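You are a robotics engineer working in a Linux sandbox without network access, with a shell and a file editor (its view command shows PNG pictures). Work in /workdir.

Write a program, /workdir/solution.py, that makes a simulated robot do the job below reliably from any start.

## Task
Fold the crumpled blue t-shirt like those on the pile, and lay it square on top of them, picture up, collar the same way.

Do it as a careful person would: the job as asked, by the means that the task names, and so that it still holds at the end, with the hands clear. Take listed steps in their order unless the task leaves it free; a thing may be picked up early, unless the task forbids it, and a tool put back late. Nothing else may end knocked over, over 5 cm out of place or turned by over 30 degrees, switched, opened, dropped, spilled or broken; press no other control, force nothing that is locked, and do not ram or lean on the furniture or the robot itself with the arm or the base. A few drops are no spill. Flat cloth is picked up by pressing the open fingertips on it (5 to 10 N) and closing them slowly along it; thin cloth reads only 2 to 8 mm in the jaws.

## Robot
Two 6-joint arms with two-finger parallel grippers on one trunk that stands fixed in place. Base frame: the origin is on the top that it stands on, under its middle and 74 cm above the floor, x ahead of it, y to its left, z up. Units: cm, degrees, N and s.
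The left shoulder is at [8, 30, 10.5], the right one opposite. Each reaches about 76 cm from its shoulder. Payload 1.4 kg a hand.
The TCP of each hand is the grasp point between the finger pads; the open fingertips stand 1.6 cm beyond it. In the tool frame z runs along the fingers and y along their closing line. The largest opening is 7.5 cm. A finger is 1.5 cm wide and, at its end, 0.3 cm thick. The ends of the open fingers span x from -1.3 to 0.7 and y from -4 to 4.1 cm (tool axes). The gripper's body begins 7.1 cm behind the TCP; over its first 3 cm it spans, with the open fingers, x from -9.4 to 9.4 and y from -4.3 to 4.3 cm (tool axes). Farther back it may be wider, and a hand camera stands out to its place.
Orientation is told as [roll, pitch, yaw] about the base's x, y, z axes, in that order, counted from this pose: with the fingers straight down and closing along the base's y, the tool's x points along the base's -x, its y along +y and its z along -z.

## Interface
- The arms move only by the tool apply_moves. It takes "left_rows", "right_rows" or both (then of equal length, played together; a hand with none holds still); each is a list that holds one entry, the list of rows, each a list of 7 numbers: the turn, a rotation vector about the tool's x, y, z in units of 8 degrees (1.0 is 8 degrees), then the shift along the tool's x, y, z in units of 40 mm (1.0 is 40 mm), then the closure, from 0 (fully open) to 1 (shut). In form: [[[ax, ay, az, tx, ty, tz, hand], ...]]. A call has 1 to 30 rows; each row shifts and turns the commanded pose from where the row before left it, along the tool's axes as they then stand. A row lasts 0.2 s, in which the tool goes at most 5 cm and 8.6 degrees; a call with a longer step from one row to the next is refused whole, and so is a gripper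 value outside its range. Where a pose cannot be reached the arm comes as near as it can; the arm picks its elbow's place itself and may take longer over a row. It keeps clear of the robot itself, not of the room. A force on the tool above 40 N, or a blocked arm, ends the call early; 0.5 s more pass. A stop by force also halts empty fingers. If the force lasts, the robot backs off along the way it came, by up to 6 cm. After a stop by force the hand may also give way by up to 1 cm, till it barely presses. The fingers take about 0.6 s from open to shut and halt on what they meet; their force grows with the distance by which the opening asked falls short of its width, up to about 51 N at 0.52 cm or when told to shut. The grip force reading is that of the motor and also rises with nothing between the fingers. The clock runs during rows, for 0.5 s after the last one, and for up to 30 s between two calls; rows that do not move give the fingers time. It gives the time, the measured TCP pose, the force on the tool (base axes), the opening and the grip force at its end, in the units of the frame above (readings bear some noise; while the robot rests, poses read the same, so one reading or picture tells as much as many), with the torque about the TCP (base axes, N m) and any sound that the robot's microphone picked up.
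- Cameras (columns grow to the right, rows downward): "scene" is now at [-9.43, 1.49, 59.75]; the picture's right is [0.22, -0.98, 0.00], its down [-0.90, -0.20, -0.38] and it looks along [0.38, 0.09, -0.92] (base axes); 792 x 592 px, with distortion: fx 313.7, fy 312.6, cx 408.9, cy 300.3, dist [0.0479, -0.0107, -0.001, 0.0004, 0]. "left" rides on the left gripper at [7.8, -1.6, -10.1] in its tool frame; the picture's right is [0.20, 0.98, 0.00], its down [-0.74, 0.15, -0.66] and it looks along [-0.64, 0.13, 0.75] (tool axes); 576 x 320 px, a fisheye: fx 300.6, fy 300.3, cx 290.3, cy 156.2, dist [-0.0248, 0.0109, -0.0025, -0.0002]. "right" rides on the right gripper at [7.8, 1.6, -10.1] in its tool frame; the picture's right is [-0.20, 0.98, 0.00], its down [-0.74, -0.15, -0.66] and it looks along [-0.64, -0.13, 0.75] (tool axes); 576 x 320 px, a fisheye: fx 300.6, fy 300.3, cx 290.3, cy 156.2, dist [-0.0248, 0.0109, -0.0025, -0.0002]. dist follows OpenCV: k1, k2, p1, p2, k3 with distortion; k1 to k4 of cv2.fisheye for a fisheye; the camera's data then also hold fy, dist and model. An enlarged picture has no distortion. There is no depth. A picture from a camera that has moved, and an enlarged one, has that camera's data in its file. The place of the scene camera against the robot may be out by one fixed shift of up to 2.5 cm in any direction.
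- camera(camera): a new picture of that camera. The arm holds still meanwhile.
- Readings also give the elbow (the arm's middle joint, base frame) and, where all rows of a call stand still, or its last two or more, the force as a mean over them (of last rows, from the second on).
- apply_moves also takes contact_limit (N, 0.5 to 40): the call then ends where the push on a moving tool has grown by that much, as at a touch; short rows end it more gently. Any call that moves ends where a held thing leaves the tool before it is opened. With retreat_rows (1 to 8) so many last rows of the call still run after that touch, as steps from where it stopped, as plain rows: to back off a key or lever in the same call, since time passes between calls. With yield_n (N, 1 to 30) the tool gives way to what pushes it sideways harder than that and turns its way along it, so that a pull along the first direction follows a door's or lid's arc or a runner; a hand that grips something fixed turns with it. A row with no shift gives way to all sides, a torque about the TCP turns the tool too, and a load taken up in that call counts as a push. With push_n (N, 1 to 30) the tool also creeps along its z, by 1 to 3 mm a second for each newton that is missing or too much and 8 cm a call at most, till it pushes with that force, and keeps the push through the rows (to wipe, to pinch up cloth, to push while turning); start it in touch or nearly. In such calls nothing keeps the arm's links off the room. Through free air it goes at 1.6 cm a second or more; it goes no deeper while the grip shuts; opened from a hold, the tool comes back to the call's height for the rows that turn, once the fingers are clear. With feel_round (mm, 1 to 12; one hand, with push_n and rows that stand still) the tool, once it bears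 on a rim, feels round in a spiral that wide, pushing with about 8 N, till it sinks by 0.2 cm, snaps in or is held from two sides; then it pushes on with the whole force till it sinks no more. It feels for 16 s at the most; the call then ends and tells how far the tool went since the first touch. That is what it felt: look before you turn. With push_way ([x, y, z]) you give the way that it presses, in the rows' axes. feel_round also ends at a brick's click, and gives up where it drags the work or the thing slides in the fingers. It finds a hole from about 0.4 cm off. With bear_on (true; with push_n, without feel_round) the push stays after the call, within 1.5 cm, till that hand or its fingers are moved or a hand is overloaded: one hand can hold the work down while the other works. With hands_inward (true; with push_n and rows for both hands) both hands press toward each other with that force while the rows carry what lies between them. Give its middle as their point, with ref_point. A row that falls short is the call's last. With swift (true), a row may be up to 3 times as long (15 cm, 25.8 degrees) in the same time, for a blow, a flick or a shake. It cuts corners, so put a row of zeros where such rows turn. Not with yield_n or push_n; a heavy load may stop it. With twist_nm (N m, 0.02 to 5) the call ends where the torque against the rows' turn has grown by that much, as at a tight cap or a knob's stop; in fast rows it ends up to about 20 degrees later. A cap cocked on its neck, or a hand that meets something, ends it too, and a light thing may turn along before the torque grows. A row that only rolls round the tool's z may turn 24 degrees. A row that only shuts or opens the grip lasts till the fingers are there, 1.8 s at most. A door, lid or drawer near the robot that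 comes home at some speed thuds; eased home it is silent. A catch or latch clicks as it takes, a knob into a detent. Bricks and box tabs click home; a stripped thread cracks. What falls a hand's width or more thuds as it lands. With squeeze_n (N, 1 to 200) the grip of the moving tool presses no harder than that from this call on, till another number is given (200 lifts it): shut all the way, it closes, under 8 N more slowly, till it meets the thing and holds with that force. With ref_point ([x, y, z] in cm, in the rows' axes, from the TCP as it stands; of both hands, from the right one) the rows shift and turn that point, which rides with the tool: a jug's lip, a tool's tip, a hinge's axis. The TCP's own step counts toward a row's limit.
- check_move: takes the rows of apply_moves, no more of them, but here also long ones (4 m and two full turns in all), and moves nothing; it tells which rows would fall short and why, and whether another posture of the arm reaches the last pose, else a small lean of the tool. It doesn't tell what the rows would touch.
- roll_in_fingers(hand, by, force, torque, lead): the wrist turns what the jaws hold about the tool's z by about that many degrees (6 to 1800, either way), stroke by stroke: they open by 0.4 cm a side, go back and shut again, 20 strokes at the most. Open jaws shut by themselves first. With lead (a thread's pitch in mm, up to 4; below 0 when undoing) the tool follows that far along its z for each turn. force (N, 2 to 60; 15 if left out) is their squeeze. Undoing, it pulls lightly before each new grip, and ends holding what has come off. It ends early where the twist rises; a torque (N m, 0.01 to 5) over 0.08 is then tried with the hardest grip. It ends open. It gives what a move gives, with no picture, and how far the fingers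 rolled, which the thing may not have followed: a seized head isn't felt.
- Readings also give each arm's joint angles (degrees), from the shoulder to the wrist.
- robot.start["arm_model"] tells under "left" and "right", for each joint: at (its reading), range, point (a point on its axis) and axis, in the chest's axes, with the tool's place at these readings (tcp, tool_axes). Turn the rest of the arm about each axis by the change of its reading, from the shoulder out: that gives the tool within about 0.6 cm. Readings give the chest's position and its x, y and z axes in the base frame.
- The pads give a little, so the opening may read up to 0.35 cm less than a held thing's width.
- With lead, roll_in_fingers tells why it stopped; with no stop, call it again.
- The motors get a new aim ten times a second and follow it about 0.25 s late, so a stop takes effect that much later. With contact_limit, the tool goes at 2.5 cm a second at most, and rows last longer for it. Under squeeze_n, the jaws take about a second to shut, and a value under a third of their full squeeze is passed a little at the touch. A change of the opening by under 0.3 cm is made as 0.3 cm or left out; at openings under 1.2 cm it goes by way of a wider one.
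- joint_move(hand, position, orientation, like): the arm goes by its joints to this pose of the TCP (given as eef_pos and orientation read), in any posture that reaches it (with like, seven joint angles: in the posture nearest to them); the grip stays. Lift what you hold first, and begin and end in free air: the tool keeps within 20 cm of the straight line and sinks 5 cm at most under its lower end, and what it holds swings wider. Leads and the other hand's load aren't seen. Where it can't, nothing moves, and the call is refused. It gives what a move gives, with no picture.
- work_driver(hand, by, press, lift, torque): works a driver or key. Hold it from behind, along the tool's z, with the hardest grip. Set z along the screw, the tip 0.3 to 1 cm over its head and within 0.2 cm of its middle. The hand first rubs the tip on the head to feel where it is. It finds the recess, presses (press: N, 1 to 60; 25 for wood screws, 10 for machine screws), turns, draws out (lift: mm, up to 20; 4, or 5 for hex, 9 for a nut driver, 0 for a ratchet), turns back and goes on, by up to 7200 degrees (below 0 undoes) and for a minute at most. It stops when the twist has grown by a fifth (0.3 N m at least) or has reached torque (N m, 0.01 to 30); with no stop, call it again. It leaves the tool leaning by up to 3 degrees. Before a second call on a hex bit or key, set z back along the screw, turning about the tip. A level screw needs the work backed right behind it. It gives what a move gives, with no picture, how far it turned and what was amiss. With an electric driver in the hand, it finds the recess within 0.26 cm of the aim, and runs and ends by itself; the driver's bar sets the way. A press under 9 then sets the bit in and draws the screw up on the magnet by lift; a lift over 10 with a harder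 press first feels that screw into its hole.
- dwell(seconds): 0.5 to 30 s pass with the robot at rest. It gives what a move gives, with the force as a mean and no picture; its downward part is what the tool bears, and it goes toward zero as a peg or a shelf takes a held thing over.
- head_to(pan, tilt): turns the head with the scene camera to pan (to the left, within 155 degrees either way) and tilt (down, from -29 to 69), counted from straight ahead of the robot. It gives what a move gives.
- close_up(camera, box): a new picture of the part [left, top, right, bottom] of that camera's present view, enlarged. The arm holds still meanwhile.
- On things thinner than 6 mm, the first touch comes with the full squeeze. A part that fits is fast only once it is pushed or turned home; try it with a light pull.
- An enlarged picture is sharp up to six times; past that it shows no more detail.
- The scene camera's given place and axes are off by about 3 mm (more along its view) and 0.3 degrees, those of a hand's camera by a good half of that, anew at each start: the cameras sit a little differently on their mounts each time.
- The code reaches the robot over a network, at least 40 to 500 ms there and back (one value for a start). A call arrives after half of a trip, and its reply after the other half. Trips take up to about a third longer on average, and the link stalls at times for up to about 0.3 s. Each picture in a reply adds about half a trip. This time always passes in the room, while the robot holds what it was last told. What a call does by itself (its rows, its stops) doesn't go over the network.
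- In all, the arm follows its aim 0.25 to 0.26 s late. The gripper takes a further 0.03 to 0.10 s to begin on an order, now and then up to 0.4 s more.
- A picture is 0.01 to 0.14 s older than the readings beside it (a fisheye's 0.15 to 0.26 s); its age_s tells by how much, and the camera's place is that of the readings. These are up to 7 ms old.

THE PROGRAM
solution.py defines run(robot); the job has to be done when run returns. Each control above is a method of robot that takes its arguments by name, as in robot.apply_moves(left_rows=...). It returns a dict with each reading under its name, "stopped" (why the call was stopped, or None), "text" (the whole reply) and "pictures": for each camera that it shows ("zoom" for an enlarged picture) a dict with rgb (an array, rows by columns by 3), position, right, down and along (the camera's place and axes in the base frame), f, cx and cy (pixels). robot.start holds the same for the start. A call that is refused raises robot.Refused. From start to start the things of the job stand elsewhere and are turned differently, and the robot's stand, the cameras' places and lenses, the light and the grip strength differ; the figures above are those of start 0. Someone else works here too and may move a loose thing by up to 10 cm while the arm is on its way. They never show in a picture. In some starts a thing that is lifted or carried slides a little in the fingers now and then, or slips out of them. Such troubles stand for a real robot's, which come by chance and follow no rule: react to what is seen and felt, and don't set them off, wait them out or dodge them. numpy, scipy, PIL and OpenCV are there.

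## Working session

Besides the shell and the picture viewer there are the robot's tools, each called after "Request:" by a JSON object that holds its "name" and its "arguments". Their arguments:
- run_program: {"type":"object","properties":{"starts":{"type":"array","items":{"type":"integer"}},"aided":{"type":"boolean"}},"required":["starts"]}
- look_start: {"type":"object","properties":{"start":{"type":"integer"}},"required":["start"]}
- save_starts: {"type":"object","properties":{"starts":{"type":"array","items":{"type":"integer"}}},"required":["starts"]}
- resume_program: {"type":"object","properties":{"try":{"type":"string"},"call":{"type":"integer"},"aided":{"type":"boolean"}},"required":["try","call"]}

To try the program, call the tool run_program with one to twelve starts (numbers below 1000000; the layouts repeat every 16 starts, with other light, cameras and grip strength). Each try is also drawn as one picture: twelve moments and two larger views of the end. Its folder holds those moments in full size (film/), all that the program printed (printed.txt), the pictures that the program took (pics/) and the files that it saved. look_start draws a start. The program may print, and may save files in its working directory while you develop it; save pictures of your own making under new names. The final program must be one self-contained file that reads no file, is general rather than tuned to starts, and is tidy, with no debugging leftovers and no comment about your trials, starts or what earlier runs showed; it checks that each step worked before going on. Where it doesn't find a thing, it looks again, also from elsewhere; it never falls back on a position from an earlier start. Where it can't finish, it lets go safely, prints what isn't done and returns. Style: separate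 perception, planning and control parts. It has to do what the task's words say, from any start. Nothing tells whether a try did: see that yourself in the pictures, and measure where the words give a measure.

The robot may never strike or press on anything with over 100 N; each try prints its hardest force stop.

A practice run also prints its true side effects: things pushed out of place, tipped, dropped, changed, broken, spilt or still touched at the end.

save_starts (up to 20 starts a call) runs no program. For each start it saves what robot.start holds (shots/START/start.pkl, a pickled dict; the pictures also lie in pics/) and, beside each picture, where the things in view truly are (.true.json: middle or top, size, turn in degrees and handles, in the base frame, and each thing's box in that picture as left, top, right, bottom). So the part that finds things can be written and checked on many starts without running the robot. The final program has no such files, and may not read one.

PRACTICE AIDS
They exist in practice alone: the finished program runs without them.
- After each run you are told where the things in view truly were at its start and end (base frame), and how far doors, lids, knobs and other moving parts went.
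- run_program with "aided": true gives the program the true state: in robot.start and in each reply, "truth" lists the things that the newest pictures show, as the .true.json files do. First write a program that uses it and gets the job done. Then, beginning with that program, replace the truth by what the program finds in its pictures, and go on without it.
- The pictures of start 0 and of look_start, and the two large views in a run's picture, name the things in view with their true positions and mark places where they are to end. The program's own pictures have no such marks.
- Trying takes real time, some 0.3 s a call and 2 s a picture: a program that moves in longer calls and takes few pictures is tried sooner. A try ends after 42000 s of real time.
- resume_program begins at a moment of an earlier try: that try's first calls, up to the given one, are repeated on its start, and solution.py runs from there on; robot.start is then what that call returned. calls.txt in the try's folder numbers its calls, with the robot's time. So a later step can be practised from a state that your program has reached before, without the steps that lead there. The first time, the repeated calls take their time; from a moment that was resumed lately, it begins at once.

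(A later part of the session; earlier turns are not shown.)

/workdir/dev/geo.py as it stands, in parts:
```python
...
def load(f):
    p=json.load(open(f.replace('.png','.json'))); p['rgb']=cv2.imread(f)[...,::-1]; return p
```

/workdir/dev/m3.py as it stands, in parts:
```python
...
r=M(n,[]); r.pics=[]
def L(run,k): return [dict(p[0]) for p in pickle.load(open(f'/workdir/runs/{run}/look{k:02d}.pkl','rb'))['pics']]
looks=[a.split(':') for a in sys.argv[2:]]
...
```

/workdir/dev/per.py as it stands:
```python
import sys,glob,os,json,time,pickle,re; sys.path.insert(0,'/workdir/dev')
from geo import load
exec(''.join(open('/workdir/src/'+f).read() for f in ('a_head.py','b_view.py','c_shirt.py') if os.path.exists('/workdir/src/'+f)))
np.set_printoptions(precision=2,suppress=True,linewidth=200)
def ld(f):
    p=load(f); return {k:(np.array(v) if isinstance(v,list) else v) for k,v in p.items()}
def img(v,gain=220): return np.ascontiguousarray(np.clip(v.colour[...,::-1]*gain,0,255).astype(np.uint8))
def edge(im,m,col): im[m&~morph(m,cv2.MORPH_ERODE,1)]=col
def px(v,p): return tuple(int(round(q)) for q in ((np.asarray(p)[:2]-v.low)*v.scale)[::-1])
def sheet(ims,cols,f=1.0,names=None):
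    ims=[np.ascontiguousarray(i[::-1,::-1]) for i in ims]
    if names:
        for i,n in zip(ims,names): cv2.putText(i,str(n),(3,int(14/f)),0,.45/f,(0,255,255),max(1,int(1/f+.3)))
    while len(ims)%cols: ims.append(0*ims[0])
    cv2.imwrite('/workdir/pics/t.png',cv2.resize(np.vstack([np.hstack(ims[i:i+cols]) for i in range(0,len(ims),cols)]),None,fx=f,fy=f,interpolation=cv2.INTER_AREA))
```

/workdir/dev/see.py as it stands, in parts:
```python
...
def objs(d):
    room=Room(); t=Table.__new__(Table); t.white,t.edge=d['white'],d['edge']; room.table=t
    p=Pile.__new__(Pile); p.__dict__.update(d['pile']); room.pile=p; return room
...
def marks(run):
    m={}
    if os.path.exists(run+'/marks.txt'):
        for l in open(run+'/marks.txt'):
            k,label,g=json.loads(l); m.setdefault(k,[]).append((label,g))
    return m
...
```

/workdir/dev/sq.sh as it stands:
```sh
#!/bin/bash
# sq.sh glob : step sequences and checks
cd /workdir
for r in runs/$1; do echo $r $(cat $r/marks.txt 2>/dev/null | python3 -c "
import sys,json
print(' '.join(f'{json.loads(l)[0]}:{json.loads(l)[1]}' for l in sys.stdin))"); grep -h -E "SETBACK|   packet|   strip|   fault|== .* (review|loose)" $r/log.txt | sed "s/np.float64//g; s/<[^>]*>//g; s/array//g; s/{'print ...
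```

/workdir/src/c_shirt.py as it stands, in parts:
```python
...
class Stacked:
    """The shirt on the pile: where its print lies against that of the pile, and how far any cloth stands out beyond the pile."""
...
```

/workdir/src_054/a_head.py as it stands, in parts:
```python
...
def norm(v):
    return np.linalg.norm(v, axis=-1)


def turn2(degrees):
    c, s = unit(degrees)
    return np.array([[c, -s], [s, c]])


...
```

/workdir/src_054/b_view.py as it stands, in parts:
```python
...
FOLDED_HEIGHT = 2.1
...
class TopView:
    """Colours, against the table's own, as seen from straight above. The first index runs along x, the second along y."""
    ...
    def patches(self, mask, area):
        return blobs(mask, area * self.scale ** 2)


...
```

```bash
cd /workdir; grep -A22 "== 1[01] packet" runs/054_start112/log.txt | grep -v "H\[\[" | grep -E "clamp|==|SETB" | sed 's/PILE.*//' | cut -c1-200; for r in runs/053_* runs/054_* runs/046_*; do grep -E "^\[clamp>slide\]" $r/log.txt | awk -v r=$r '{n=split($0,a,"|"); split(a[2],l," w"); split(a[3],rr," w"); w[NR]=substr(l[2],1,4) "/" substr(rr[2],1,4)} END{s=""; for(i=3;i<=NR;i+=3) s=s " " w[i]; if(NR) printf "%s:%s; ", substr(r,6), s}'; done
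```

```text
== 10 packet {'left': (array([29.4, -1.5]), array([-87.7,  15. , -22. ])), 'right': (array([19.4, -1.9]), array([ 92.3,  10. , -28. ]))} t 220.3
[clamp>move] t=226.9 w=2447 | l [34.2 -1.1  3.9] e[0.1 0.2 0.7] a[-87  17 -20] F0.0 w6.88 | r [15.  -2.1  3.7] e[-0.  0.  0.] a[ 96  17 -19] F1.1 w6.97  
[clamp>slide] t=228.6 w=2464 | l [34.3 -1.3  1.6] e[0.2 0.1 1.5] a[-87  17 -20] F6.5 w6.86 | r [15.1 -1.8  1.6] e[-0.1  0.1  1.4] a[ 96  17 -19] F11.9 w6.95  
[clamp>slide] t=233.1 w=2536 | l [30.4 -1.9  1. ] e[ 1.  -0.4  1.3] a[-87  17 -20] F6.6 w0.51 | r [19.4 -1.   1.2] e[0.  0.9 1.1] a[ 96  17 -19] F4.0 w0.68  
[clamp>slide] t=234.6 w=2566 | l [30.3 -1.9  1. ] e[ 0.9 -0.4  1.2] a[-87  17 -20] F6.1 w0.4 | r [19.5 -1.   1.2] e[0.  0.9 1. ] a[ 96  17 -19] F3.8 w0.68  
[unclamp>move] t=239.2 w=2645 | l [34.1 -1.4  1.5] e[-0.4 -0.1  0.2] a[-89  17 -20] F-0.8 w3.12 | r [15.7 -2.2  2.4] e[0.1 0.1 0. ] a[ 94  16 -19] F-0.8 w3.53  
SETBACK the fingers missed some layers of the packet
== 11 packet {'left': (array([29.2, -2.9]), array([-91.1,  15. , -22. ])), 'right': (array([20.4, -2.7]), array([ 88.9,  10. , -28. ]))} t 245.5
[clamp>move] t=252.2 w=2687 | l [34.1 -2.7  3.9] e[0.2 0.3 0.7] a[-91  17 -20] F0.9 w6.86 | r [16.6 -2.7  4.3] e[-0.   0.   0.6] a[ 89  12 -22] F0.6 w7.03  
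[clamp>slide] t=253.9 w=2695 | l [34.1 -2.8  1.6] e[0.2 0.2 1.5] a[-91  17 -20] F7.9 w6.84 | r [16.8 -2.6  1.8] e[-0.1  0.   1.5] a[ 89  12 -22] F12.0 w7.01  
[clamp>slide] t=258.4 w=2778 | l [30.  -3.3  1.1] e[ 0.8 -0.4  1.4] a[-91  17 -20] F6.9 w0.61 | r [20.4 -2.3  1.1] e[0.1 0.4 0.9] a[ 89  12 -22] F5.6 w0.7  
[clamp>slide] t=259.7 w=2813 | l [29.9 -3.3  1.1] e[ 0.7 -0.4  1.3] a[-91  17 -20] F6.2 w0.49 | r [20.4 -2.3  1.1] e[0.1 0.4 0.8] a[ 89  12 -22] F5.5 w0.7  
[unclamp>move] t=264.3 w=2923 | l [33.8 -3.1  1.7] e[-0.5 -0.1  0.4] a[-92  17 -20] F-0.7 w2.96 | r [16.7 -2.7  2.5] e[ 0.2 -0.   0. ] a[ 88  11 -22] F0.2 w3.63  
SETBACK the fingers missed some layers of the packet
== 12 loose {'right': (array([ 18.2, -13.9]), array([37.2,  0. ,  0. ]))} t 271.1
053_start81: 0.69/0.81; 053_start82: 0.66/0.88; 053_start84: 0.65/0.82; 053_start85: 0.7 /0.88; 053_start86: 0.87/0.67; 053_start87: 0.76/0.76; 053_start88: 0.72/0.85; 053_start89: 0.7 /0.83; 053_start90: 0.84/0.8 ; 054_start100: 0.74/0.97; 054_start112: 0.4 /0.68 0.49/0.7 ; 054_start45: 0.77/0.86; 054_start92: 0.84/0.84; 054_start94: 0.84/0.96; 054_start95: 0.71/0.71 0.68/0.84; 054_start97: 0.65/0.9 ; 054_start98: 6.88/6.94; 054_start99: 0.88/0.73; 046_start64: 0.67/0.74; 046_start65: 0.71/0.76; 046_start66: 0.47/0.99 0.37/1.02; 046_start67: 0.67/0.78; 046_start68: 0.83/0.9 ; 046_start73: 0.43/0.87 0.53/0.9  0.57/1.2 ; 046_start76: 0.72/0.77; 046_start78: 0.84/0.97; 046_start79: 0.59/0.86; 
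```

```bash
cd /workdir; bash dev/sq.sh '046_start66' | cut -c1-200; bash dev/sq.sh '046_start73' | cut -c1-200;  bash dev/sq.sh '046_start79' | cut -c1-200; cat dev/pk.py | head -30; ls runs/054_start112/pics | tr '\n' ' ' | cut -c1-900; grep -n -i -E "close_up|camera" runs/054_start112/calls.txt | sed -n 20,30p | cut -c1-150
```

```text
runs/046_start66 1:loose 2:tail 3:held 4:apex 5:heldhem 6:hem 7:tuck 8:tuck 9:strip 10:packet 11:packet 11:end
== 1 loose t 5.9
   strip [ -8.9   8.9 -26.5  16.5   1. ]
   packet [-9.4 -6. ] [ 9.4 17.1] 1.26 93.25
SETBACK the fingers missed some layers of the packet
   packet [-9.2 -6.1] [ 9.  17.5] 1.24 87.41
SETBACK the fingers missed some layers of the packet
runs/046_start73 1:loose 2:tail 3:held 4:apex 5:heldhem 6:hem 7:tuck 8:tuck 9:strip 10:packet 11:packet 12:packet 12:end
== 1 loose t 5.0
   strip [ -8.    8.6 -27.1  16.3   1.2]
   packet [-10.7  -5.7] [ 9.9 16.7] 2.18 89.64
SETBACK the fingers missed some layers of the packet
   packet [-10.   -5.6] [ 8.9 17.2] 0.91 79.97
SETBACK the fingers missed some layers of the packet
   packet [-10.   -5.7] [ 8.4 17. ] 1.12 72.45
runs/046_start79 1:loose 2:tail 3:held 4:apex 5:heldhem 6:hem 7:tuck 8:tuck 9:strip 10:packet 10:end
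== 1 loose t 5.6
   strip [ -8.    8.2 -26.8  16.8   1.3]
   packet [-9.2 -4.6] [ 9.3 17.7] 1.41 86.92
# pk.py run_glob : packets before clamping, with the finger paths
import sys
args=sys.argv[1:]; sys.argv=sys.argv[:1]
src=open('/workdir/dev/see.py').read().split("if __name__")[0]; exec(src)
ims=[];names=[]
for pat in args:
  for r in sorted(glob.glob('/workdir/runs/'+pat),key=lambda r:[int(x) for x in re.findall(r'\d+',r)]):
    for k,ms in marks(r).items():
      for l,g in ms:
        if l!='packet': continue
        d=pickle.load(open(f'{r}/look{k:02d}.pkl','rb')); room=objs(d); pic,lo,hi=d['pics'][-1]
        c=(np.array(g['left'][:2])+g['right'][:2])/2+[0,-4]
        v=TopView(pic,room.table,c-17,c+17,10,0.4); im=img(v,300)
        for side,(x,y,yaw,*_) in g.items():
            p=np.array([x,y]); q=p-5.8*unit(yaw-90)
            cv2.line(im,px(v,p),px(v,q),(255,0,255),2)
        t=d['truth']
        if t:
            for i,cc in enumerate(t['own_corners']): cv2.circle(im,px(v,cc),3,(0,0,255) if i<2 else (0,160,0),-1)
            for cc in t['corners']: cv2.circle(im,px(v,cc),3,(0,255,255),-1)
        ims.append(im); names.append(r.split('/')[-1].replace('_start','s')+f'#{k}')
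sheet(ims,min(len(ims),6),1.0,names)
000_left.json 000_left.png 000_right.json 000_right.png 000_scene.json 000_scene.png 007_scene.json 007_scene.png 008_zoom.json 008_zoom.png 009_zoom.json 009_zoom.png 010_zoom.json 010_zoom.png 011_zoom.json 011_zoom.png 023_zoom.json 023_zoom.png 024_zoom.json 024_zoom.png 038_zoom.json 038_zoom.png 039_zoom.json 039_zoom.png 044_zoom.json 044_zoom.png 045_zoom.json 045_zoom.png 062_zoom.json 062_zoom.png 063_zoom.json 063_zoom.png 068_zoom.json 068_zoom.png 069_zoom.json 069_zoom.png 086_zoom.json 086_zoom.png 087_zoom.json 087_zoom.png 102_zoom.json 102_zoom.png 103_zoom.json 103_zoom.png 117_zoom.json 117_zoom.png 118_zoom.json 118_zoom.png 135_zoom.json 135_zoom.png 136_zoom.json 136_zoom.png 149_zoom.json 149_zoom.png 150_zoom.json 150_zoom.png 163_zoom.json 163_zoom.png 164_zoom.json 164_zoom.png 174_zoom.json 174_zoom.png 175_zoom.json 175_zoom.png 188_zoom.json 188_zoom.png 190
94:94 187.2 s close_up
95:95 188.0 s close_up
109:109 220.8 s close_up
110:110 221.6 s close_up
121:121 246.0 s close_up
122:122 246.7 s close_up
133:133 271.5 s close_up
134:134 272.3 s close_up
143:143 291.3 s close_up
144:144 292.1 s close_up
156:156 318.6 s close_up
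```

```bash
cd /workdir; python3 dev/pk.py 054_start112 046_start66 046_start73 046_start79 054_start97 054_start94 053_start86 053_start84
```

```text
(no output)
```

View /workdir/pics/t.png

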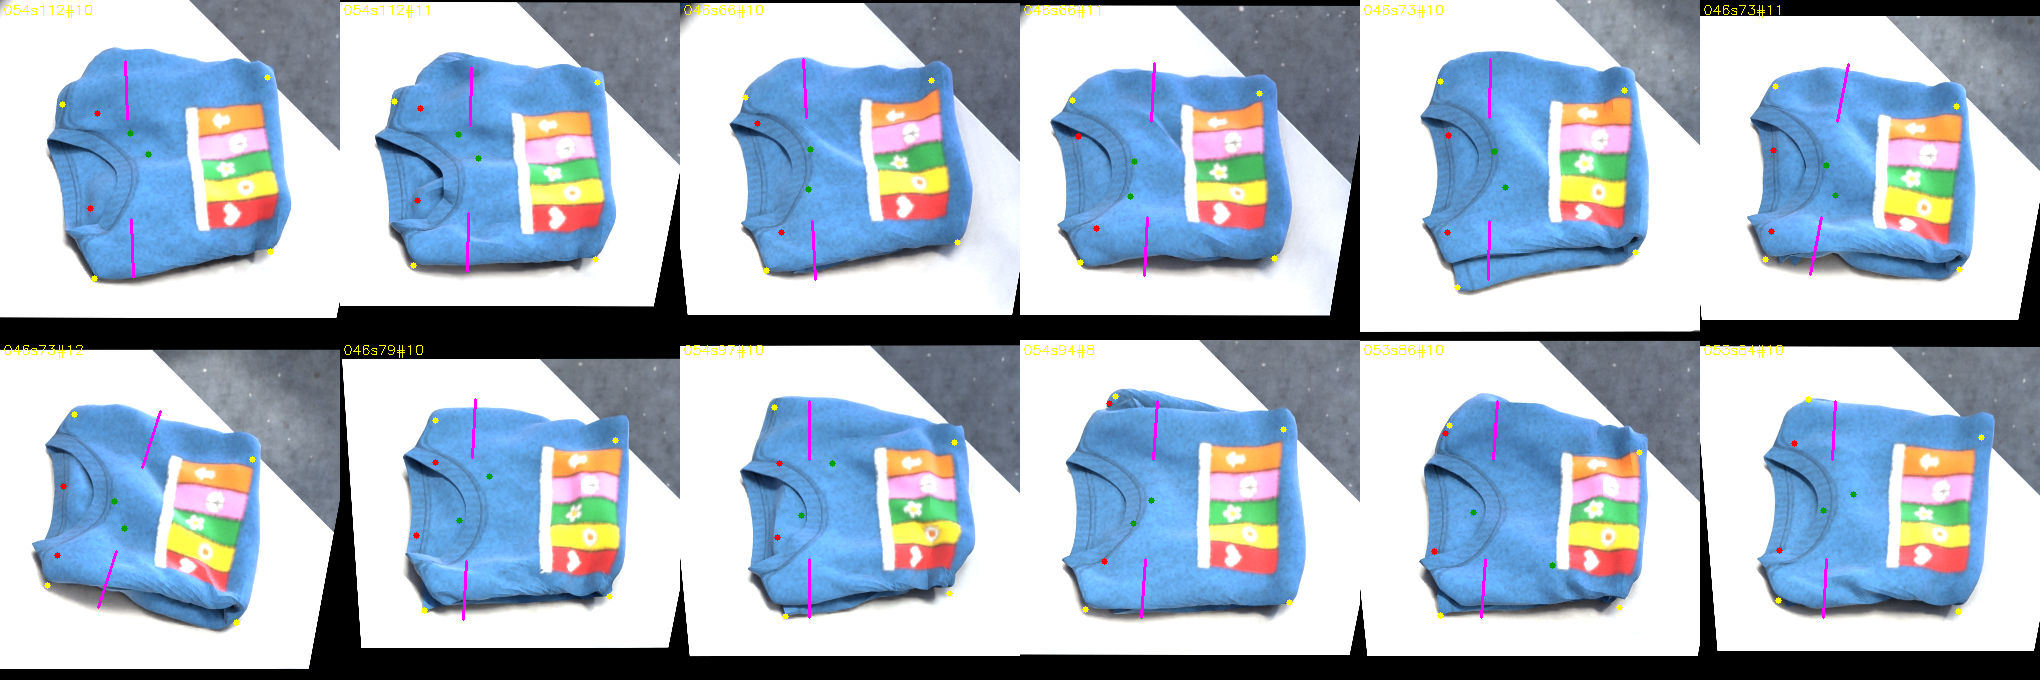

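```bash
cd /workdir; cat > /tmp/t9.py <<'E'
import sys
sys.argv=['x']
src=open('/workdir/dev/see.py').read().split("if __name__")[0]
exec(src)
import glob
ims=[];names=[]
for run in sorted(glob.glob('/workdir/runs/05[34]*')):
    for k,ls in marks(run).items():
        if ls[0][0]!='review': continue
        d=pickle.load(open(f'{run}/look{k:02d}.pkl','rb')); room=objs(d); pile=room.pile; pic,lo,hi=d['pics'][-1]
        v=TopView(pic,room.table,lo,hi,10,pile.height+FOLDED_HEIGHT); st=Stacked(v,pile)
        cloth=min(v.patches(v.cloth,100),key=lambda p:norm(v.xy[p]-pile.centre).min())
        p=(v.xy[cloth]-st.print.centre)@turn2(st.print.up-90)
        prof=[p[np.abs(p[:,1]-a)<0.5,0].max(initial=0) for a in (-3,1,5,9,12,14)]
        t=d['truth']; c=(np.array(t['corners'])[:,:2]-pile.centre)@pile.axes; h=(np.array(t['own_corners'])[:2,:2]-pile.centre)@pile.axes
        n=run.split('/')[-1].replace('_start','s')
        print(n,'far',np.round(prof,1),'over %.1f'%st.overhang,'T across %.1f %.1f along %.1f %.1f'%(c[:,0].min(),c[:,0].max(),c[:,1].min(),c[:,1].max()),'H',h[:,0].round(1),'top',t['top_z'])
        v=TopView(pic,room.table,pile.centre-19,pile.centre+19,7,pile.height+FOLDED_HEIGHT); im=img(v,300)
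        for cc in t['own_corners'][:2]: cv2.circle(im,px(v,cc),3,(0,0,255),-1)
        ims.append(im); names.append(n)
sheet(ims,6,1.0,names)
E
python3 /tmp/t9.py
```

```text
053s81 far [10.8 10.3  9.8 10.2 10.3  9. ] over 1.7 T across -9.5 10.1 along -10.7 10.2 H [-3.1  6.4] top 7.7
053s82 far [10.  10.6 12.7 12.  10.6  7.7] over 2.5 T across -8.8 10.9 along -11.3 8.4 H [-3.   7.8] top 8.5
053s84 far [ 9.5  9.9  9.7 10.4 10.4  9.8] over 1.2 T across -9.7 11.6 along -11.2 10.2 H [-3.1  7.4] top 7.6
053s85 far [9.7 9.5 9.5 9.4 8.9 8.8] over 0.0 T across -9.9 9.6 along -12.1 9.1 H [-1.8  6.4] top 7.4
053s86 far [ 9.3 10.8 11.2 11.5 11.4 10.8] over 1.9 T across -8.7 10.5 along -10.5 9.8 H [-2.6  9.6] top 7.6
053s87 far [ 9.3  9.7 10.2 10.2 10.6 10.1] over 1.1 T across -9.7 10.5 along -11.6 10.0 H [-5.   6.6] top 7.8
053s88 far [10.3 11.2 11.4 10.7 10.5 10.2] over 1.1 T across -8.4 10.9 along -10.9 8.9 H [-4.2  6.6] top 7.6
053s89 far [ 9.1  9.8 10.6  9.7  7.4  6.2] over 0.4 T across -9.5 9.6 along -11.6 8.0 H [-4.2  5.2] top 7.5
053s90 far [ 8.9  9.2  9.4  9.9 10.2  9.8] over 0.1 T across -11.0 9.8 along -10.6 9.7 H [-4.9  6.1] top 7.3
054s100 far [10.5 10.9 11.1 12.2 11.2 10.1] over 0.9 T across -8.8 9.9 along -9.9 11.3 H [-4.6  7.5] top 8.2
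054s45 far [ 8.   9.3 10.2 10.4 10.2  9.4] over 1.4 T across -8.4 10.2 along -10.3 11.3 H [-5.5  6.3] top 8.0
054s92 far [ 8.7  9.7 10.4 12.1 12.3  9.8] over 1.0 T across -10.7 10.1 along -9.8 10.4 H [-5.1  7.2] top 7.7
054s94 far [10.   9.9 11.9 12.4 10.8  8.2] over 0.8 T across -10.9 9.8 along -11.5 9.0 H [-5.2 10.5] top 7.5
054s95 far [10.3 10.7 10.8 12.7 12.1 10.9] over 2.5 T across -8.1 10.5 along -11.1 8.7 H [-1.4  5.4] top 8.3
054s95 far [ 9.9 10.2 10.   9.8  9.6  9.5] over 0.0 T across -9.8 9.5 along -11.4 9.2 H [-1.4  4.2] top 7.5
054s97 far [ 9.2  9.8 11.1 11.9 10.9 10.4] over 0.5 T across -8.9 8.7 along -10.5 9.6 H [-3.4  3.9] top 7.8
054s98 far [ 9.6 10.4 10.8 11.3 10.5  9.4] over 0.6 T across -8.6 9.0 along -11.4 9.4 H [-3.3  4.8] top 7.6
054s99 far [11.  11.1 10.7 11.7 11.5 10.1] over 0.6 T across -9.5 10.6 along -10.9 8.7 H [-3.4  8.2] top 7.3Traceback (most recent call last):
  File "/tmp/t9.py", line 21, in <module>
    sheet(ims,6,1.0,names)
    ~~~~~^^^^^^^^^^^^^^^^^
  File "<string>", line 15, in sheet
    return _nx.concatenate(arrs, 1, dtype=dtype, casting=casting)
           ~~~~~~~~~~~~~~~^^^^^^^^^^^^^^^^^^^^^^^^^^^^^^^^^^^^^^^
ValueError: all the input array dimensions except for the concatenation axis must match exactly, but along dimension 0, the array at index 0 has size 266 and the array at index 2 has size 265
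```

View /workdir/pics/t.png

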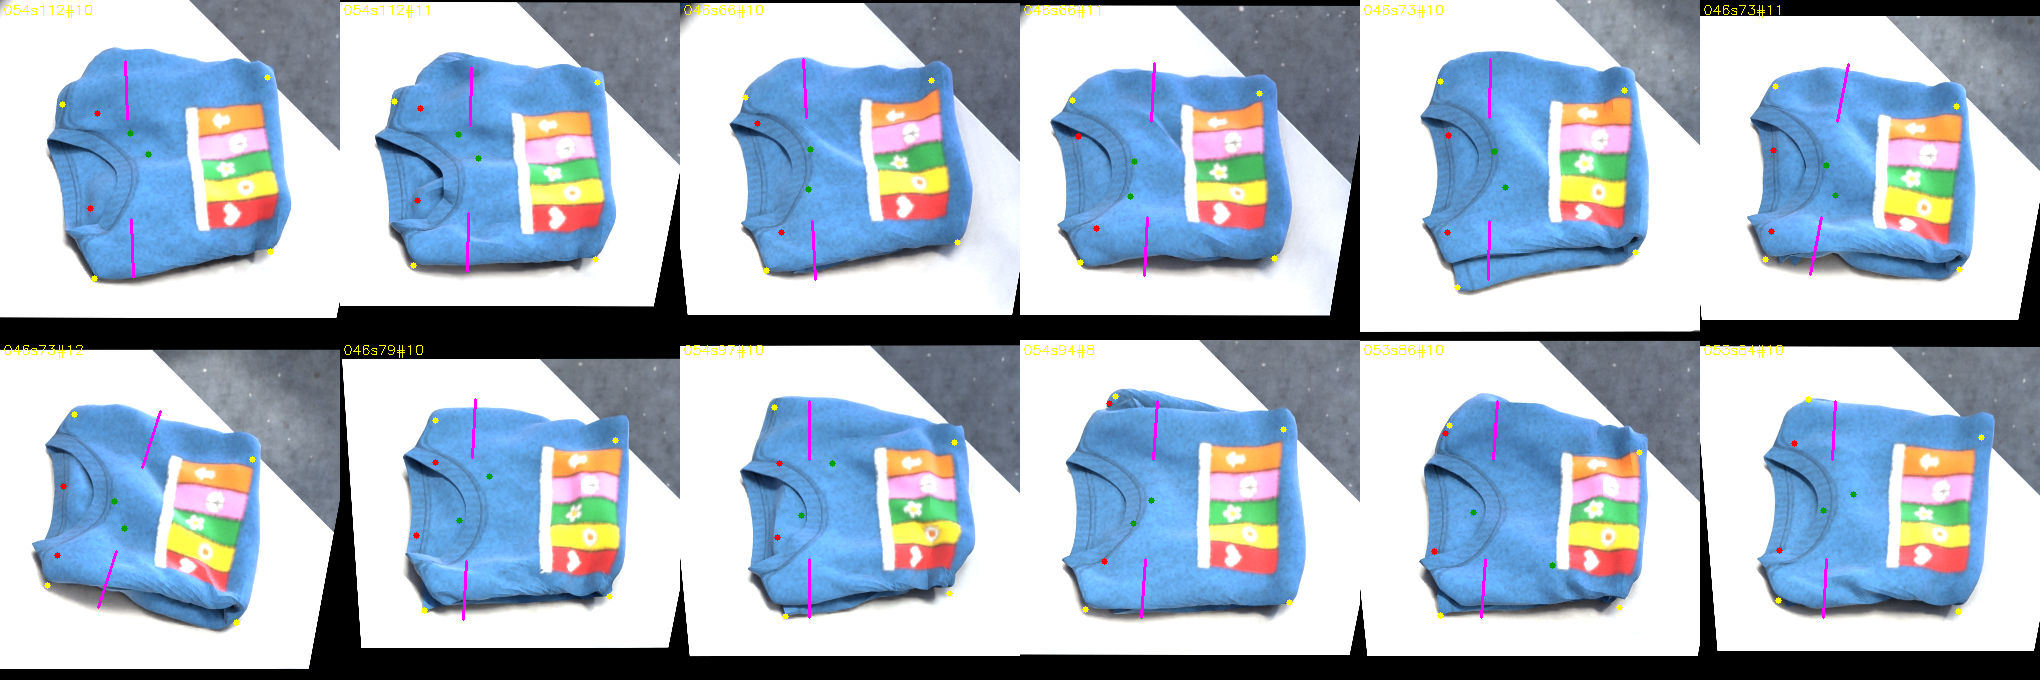

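```bash
cd /workdir; grep -v "H\[\[" runs/054_start45/log.txt | tail -22 | sed 's/PILE.*//' | cut -c1-260; echo; grep -v "H\[\[" runs/053_start83/log.txt | grep -B7 -A5 "SETBACK" | sed 's/PILE.*//' | cut -c1-260; echo;  grep -v "H\[\[" runs/054_start45/log.txt | grep -B5 -A1 "out of reach" | sed 's/PILE.*//' | cut -c1-330
```

```text
   audit trouble 1.2 at row 28 of 29
[spread>move] t=675.4 w=9487 | l [44.6 24.  46.3] e[-0.1  0.  -0.7] a[-137  -14   65] F2.3 w0.29 | r [19.8 23.6 46.8] e[ 0.5 -0.4 -0.2] a[-72 -31  74] F-2.6 w0.18  
[spread>move] t=676.6 w=9506 | l [44.6 24.  46.3] e[-0.1  0.  -0.7] a[-137  -14   65] F1.8 w0.29 | r [19.8 23.6 46.8] e[ 0.5 -0.4 -0.2] a[-72 -31  74] F-2.6 w0.18  
   audit trouble 1.1 at row 0 of 31
[spread>move] t=685.3 w=9622 | l [ 44.6 -18.1   2.1] e[-0.1 -0.3  0.1] a[-99  44   2] F0.3 w0.29 | r [ 20.2 -17.3   2.3] e[0.9 0.5 0.3] a[-65  -5   0] F0.7 w0.18  
[spread>move] t=686.3 w=9639 | l [ 44.8 -18.3   2.8] e[ 0.1 -0.3  1. ] a[-98  46   1] F0.3 w0.29 | r [ 20.1 -17.5   2.1] e[0.8 0.5 0.3] a[-65  -5   0] F-0.5 w0.18  
[let_go>release] t=692.5 w=9732 | l [ 44.7 -18.1   2.7] e[-0.  -0.1  0.5] a[-98  46   1] F0.7 w3.47 | r [ 19.3 -17.9   2. ] e[ 0.   0.1 -0.2] a[-65  -5   0] F-1.0 w3.47  
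[park>move] t=697.4 w=9745 | l [25.7 30.1 20.2] e[ 0.2  0.1 -0.3] a[ 0 20  1] F-1.1 w4.08 | r [ 25.4 -30.   20.1] e[-0.1  0.  -0.4] a[ 0 20  0] F-1.2 w4.03  
== 28 tuck {'right': (array([ 26.2, -18.8]), array([75.2,  0. ,  0. ])), 'left': (array([29.3, 17.7]), array([-111.8,    0. ,    0. ]))} t 697.4
[press_and_close>move] t=703.4 w=9752 | l [29.5 17.5  2.9] e[ 0.2 -0.2  0.4] a[-112    0    0] F0.2 w4.67 | r [ 26.5 -18.6   2.9] e[0.3 0.1 0.3] a[75  0  0] F1.5 w4.62  
[pinch>press_and_close] t=706.5 w=9792 | l [29.4 17.7  0.1] e[ 0.1 -0.   0.9] a[-112    0    0] F7.6 w0.3 | r [ 26.3 -18.8   0.2] e[0.2 0.1 0.9] a[75  0  0] F10.2 w0.35  
[tuck>move] t=711.8 w=9880 | l [46.8 19.6 32.7] e[-0.2 -0.2 -0.3] a[-110   -3   36] F-0.9 w0.29 | r [ 46.8 -16.4  32.6] e[-0.2  0.4 -0.4] a[ 82   7 -41] F-1.7 w0.35  
[tuck>move] t=718.0 w=9947 | l [17.4 19.4  1.5] e[ 0.4 -0.7  0.3] a[-106  -12    8] F1.7 w0.29 | r [ 17.4 -17.3   1.1] e[ 0.4 -0.1 -0.1] a[ 76 -12 -20] F0.3 w0.35  
[release>move] t=720.2 w=9963 | l [15.6 19.9  1.7] e[ 0.1 -0.3  0.1] a[-112  -15    7] F0.4 w3.38 | r [ 16.  -17.4   1.5] e[ 0.5 -0.2 -0.1] a[ 76 -14 -20] F-0.6 w3.34  
[park>move] t=721.9 w=9973 | l [15.5 20.4  4.4] e[-0.   0.2 -1.6] a[-110  -18    7] F-0.3 w3.66 | r [ 16.  -17.3   4.7] e[ 0.5 -0.1 -1.3] a[ 76 -14 -20] F-1.2 w3.65  
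   TEXT ['left hand out of reach, approached as far as the arm can: row 2 (row 2: the arm would meet the other arm; short by 1.6 cm and 1.0 degrees)', 'right hand out of reach, approached as far as the arm can: row 2 (row 2: the arm would meet the other arm; s
SETBACK a pose was out of reach
== 28 end {} t 721.9
   CHECK left hand would fall short: row 1, 2 (row 1: the arm would meet the other arm; short by 1.3 cm and 1.0 degrees; another posture of the arm reaches the last pose)
right hand would fall short: row 1, 2 (row 1: the arm would meet the other arm; short by 1.2 cm and 0.0 degrees; another posture of the arm reaches the last pose)
[park>move] t=724.0 w=9976 STOP stopped in row 2 (left hand): the arm was blocked (arm near the other arm); the commanded pose is now the measured one | l [15.5 20.3  4.4] e[ 0.  -0.1 -2.5] a[-107  -19    4] F0.3 w3.97 | r [ 16.1 -17.2   4.8] e[ 0.1  0.1 -2.3]
   TEXT ['left hand out of reach, approached as far as the arm can: row 2 (row 2: the arm would meet the other arm; short by 1.0 cm and 2.0 degrees)', 'right hand out of reach, approached as far as the arm can: row 2 (row 2: the arm would meet the other arm; s

   audit trouble 1.7 at row 11 of 31
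   CHECK right hand would fall short: row 4 (row 4: the arm would meet the other arm; short by 0.5 cm and 4.0 degrees; another posture of the arm reaches the last pose)
   audit trouble 2.0 at row 12 of 32
   CHECK left hand would fall short: row 2 (row 2: the arm would meet the other arm; short by 0.2 cm and 3.0 degrees; another posture of the arm reaches the last pose)
right hand would fall short: row 2 (row 2: the arm would meet the other arm; short by 0.1 cm and 3.0 degrees; another posture of the arm reaches the last pose)
[show_tail>move] t=312.4 w=3844 STOP stopped in row 2 (left hand): the arm was blocked (arm near the other arm); the commanded pose is now the measured one | l [17.2 24.7  1.1] e[0.6 0.6 1.3] a[-102  -19   -4] F1.9 w0.52 | r [27.4 -0.5  0.4] e[ 0.3 -0.3  0.9] 
   TEXT ['right hand out of reach, approached as far as the arm can: row 2 (row 2: the arm would meet the other arm; short by 0.1 cm and 3.0 degrees)', 'stops so far: 1', 'stopped in row 2 (left hand): the arm was blocked (arm near the other arm); the commande
SETBACK stopped in row 2 (left hand): the arm was blocked (arm near the other arm); the commanded pose is now the measured one
   audit trouble 1.2 at row 11 of 28
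   CHECK left hand would fall short: row 3, 4 (row 3: the arm would meet the other arm; short by 0.4 cm and 4.0 degrees; another posture of the arm reaches the last pose)
right hand would fall short: row 3 (row 3: the arm would meet the other arm; short by 0.8 cm and 6.0 degrees; another posture of the arm reaches the last pose)
   audit trouble 1.7 at row 12 of 30
[show_tail>move] t=321.3 w=4040 | l [37.2 19.2 40.2] e[-0.3  0.6 -0.8] a[-24  55   4] F-2.8 w0.31 | r [37.3 -8.5 40.2] e[-0.2  0.1 -0.8] a[26 56  8] F-1.1 w0.27  

   CHECK left hand would fall short: row 2 (row 2: the arm would meet the other arm; short by 1.3 cm and 2.0 degrees; another posture of the arm reaches the last pose)
right hand would fall short: row 2 (row 2: the arm would meet the other arm; short by 1.3 cm and 3.0 degrees; another posture of the arm reaches the last pose)
   CHECK left hand would fall short: row 3, 4, 5 (row 3: the arm would meet the other arm; short by 0.6 cm and 2.0 degrees; another posture of the arm reaches the last pose)
right hand would fall short: row 5 (row 5: the arm would meet the other arm; short by 1.0 cm and 1.0 degrees; another posture of the arm reaches the last pose)
[park>move] t=272.1 w=2559 | l [15.4 20.6  3.9] e[-0.1  0.3 -2.6] a[-106  -17   -4] F-0.8 w3.7 | r [ 15.6 -17.6   6.1] e[ 0.1 -0.4 -0.4] a[ 56 -12 -20] F-0.9 w3.7  
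   TEXT ['left hand out of reach, approached as far as the arm can: row 4 (row 4: the arm would meet the other arm; short by 2.4 cm and 5.0 degrees)'] [71.8, -9.5, 0.0, 135.0, 68.0, 100.4, -37.9] [67.9, 1.7, 0.0, 120.6, 75.3, 107.2, 15.8]
SETBACK a pose was out of reach
[let_go>release] t=273.4 w=2560 | l [15.5 20.4  4.2] e[ 0.1 -0.2 -0.1] a[-111  -17    0] F-0.3 w3.7 | r [ 15.6 -17.6   6.4] e[ 0.  -0.  -0.1] a[ 57 -13 -21] F-0.9 w3.7  
--
[pinch>press_and_close] t=706.5 w=9792 | l [29.4 17.7  0.1] e[ 0.1 -0.   0.9] a[-112    0    0] F7.6 w0.3 | r [ 26.3 -18.8   0.2] e[0.2 0.1 0.9] a[75  0  0] F10.2 w0.35  
[tuck>move] t=711.8 w=9880 | l [46.8 19.6 32.7] e[-0.2 -0.2 -0.3] a[-110   -3   36] F-0.9 w0.29 | r [ 46.8 -16.4  32.6] e[-0.2  0.4 -0.4] a[ 82   7 -41] F-1.7 w0.35  
[tuck>move] t=718.0 w=9947 | l [17.4 19.4  1.5] e[ 0.4 -0.7  0.3] a[-106  -12    8] F1.7 w0.29 | r [ 17.4 -17.3   1.1] e[ 0.4 -0.1 -0.1] a[ 76 -12 -20] F0.3 w0.35  
[release>move] t=720.2 w=9963 | l [15.6 19.9  1.7] e[ 0.1 -0.3  0.1] a[-112  -15    7] F0.4 w3.38 | r [ 16.  -17.4   1.5] e[ 0.5 -0.2 -0.1] a[ 76 -14 -20] F-0.6 w3.34  
[park>move] t=721.9 w=9973 | l [15.5 20.4  4.4] e[-0.   0.2 -1.6] a[-110  -18    7] F-0.3 w3.66 | r [ 16.  -17.3   4.7] e[ 0.5 -0.1 -1.3] a[ 76 -14 -20] F-1.2 w3.65  
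   TEXT ['left hand out of reach, approached as far as the arm can: row 2 (row 2: the arm would meet the other arm; short by 1.6 cm and 1.0 degrees)', 'right hand out of reach, approached as far as the arm can: row 2 (row 2: the arm would meet the other arm; short by 1.0 cm and 0.0 degrees)'] [75.9, -13.1, 0.0, 136.5, 67.2, 104.
SETBACK a pose was out of reach
== 28 end {} t 721.9
   CHECK left hand would fall short: row 1, 2 (row 1: the arm would meet the other arm; short by 1.3 cm and 1.0 degrees; another posture of the arm reaches the last pose)
right hand would fall short: row 1, 2 (row 1: the arm would meet the other arm; short by 1.2 cm and 0.0 degrees; another posture of the arm reaches the last pose)
[park>move] t=724.0 w=9976 STOP stopped in row 2 (left hand): the arm was blocked (arm near the other arm); the commanded pose is now the measured one | l [15.5 20.3  4.4] e[ 0.  -0.1 -2.5] a[-107  -19    4] F0.3 w3.97 | r [ 16.1 -17.2   4.8] e[ 0.1  0.1 -2.3] a[ 70 -18 -22] F0.9 w3.95  
   TEXT ['left hand out of reach, approached as far as the arm can: row 2 (row 2: the arm would meet the other arm; short by 1.0 cm and 2.0 degrees)', 'right hand out of reach, approached as far as the arm can: row 2 (row 2: the arm would meet the other arm; short by 0.9 cm and 3.0 degrees)', 'stops so far: 1', 'stopped in row 2
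```

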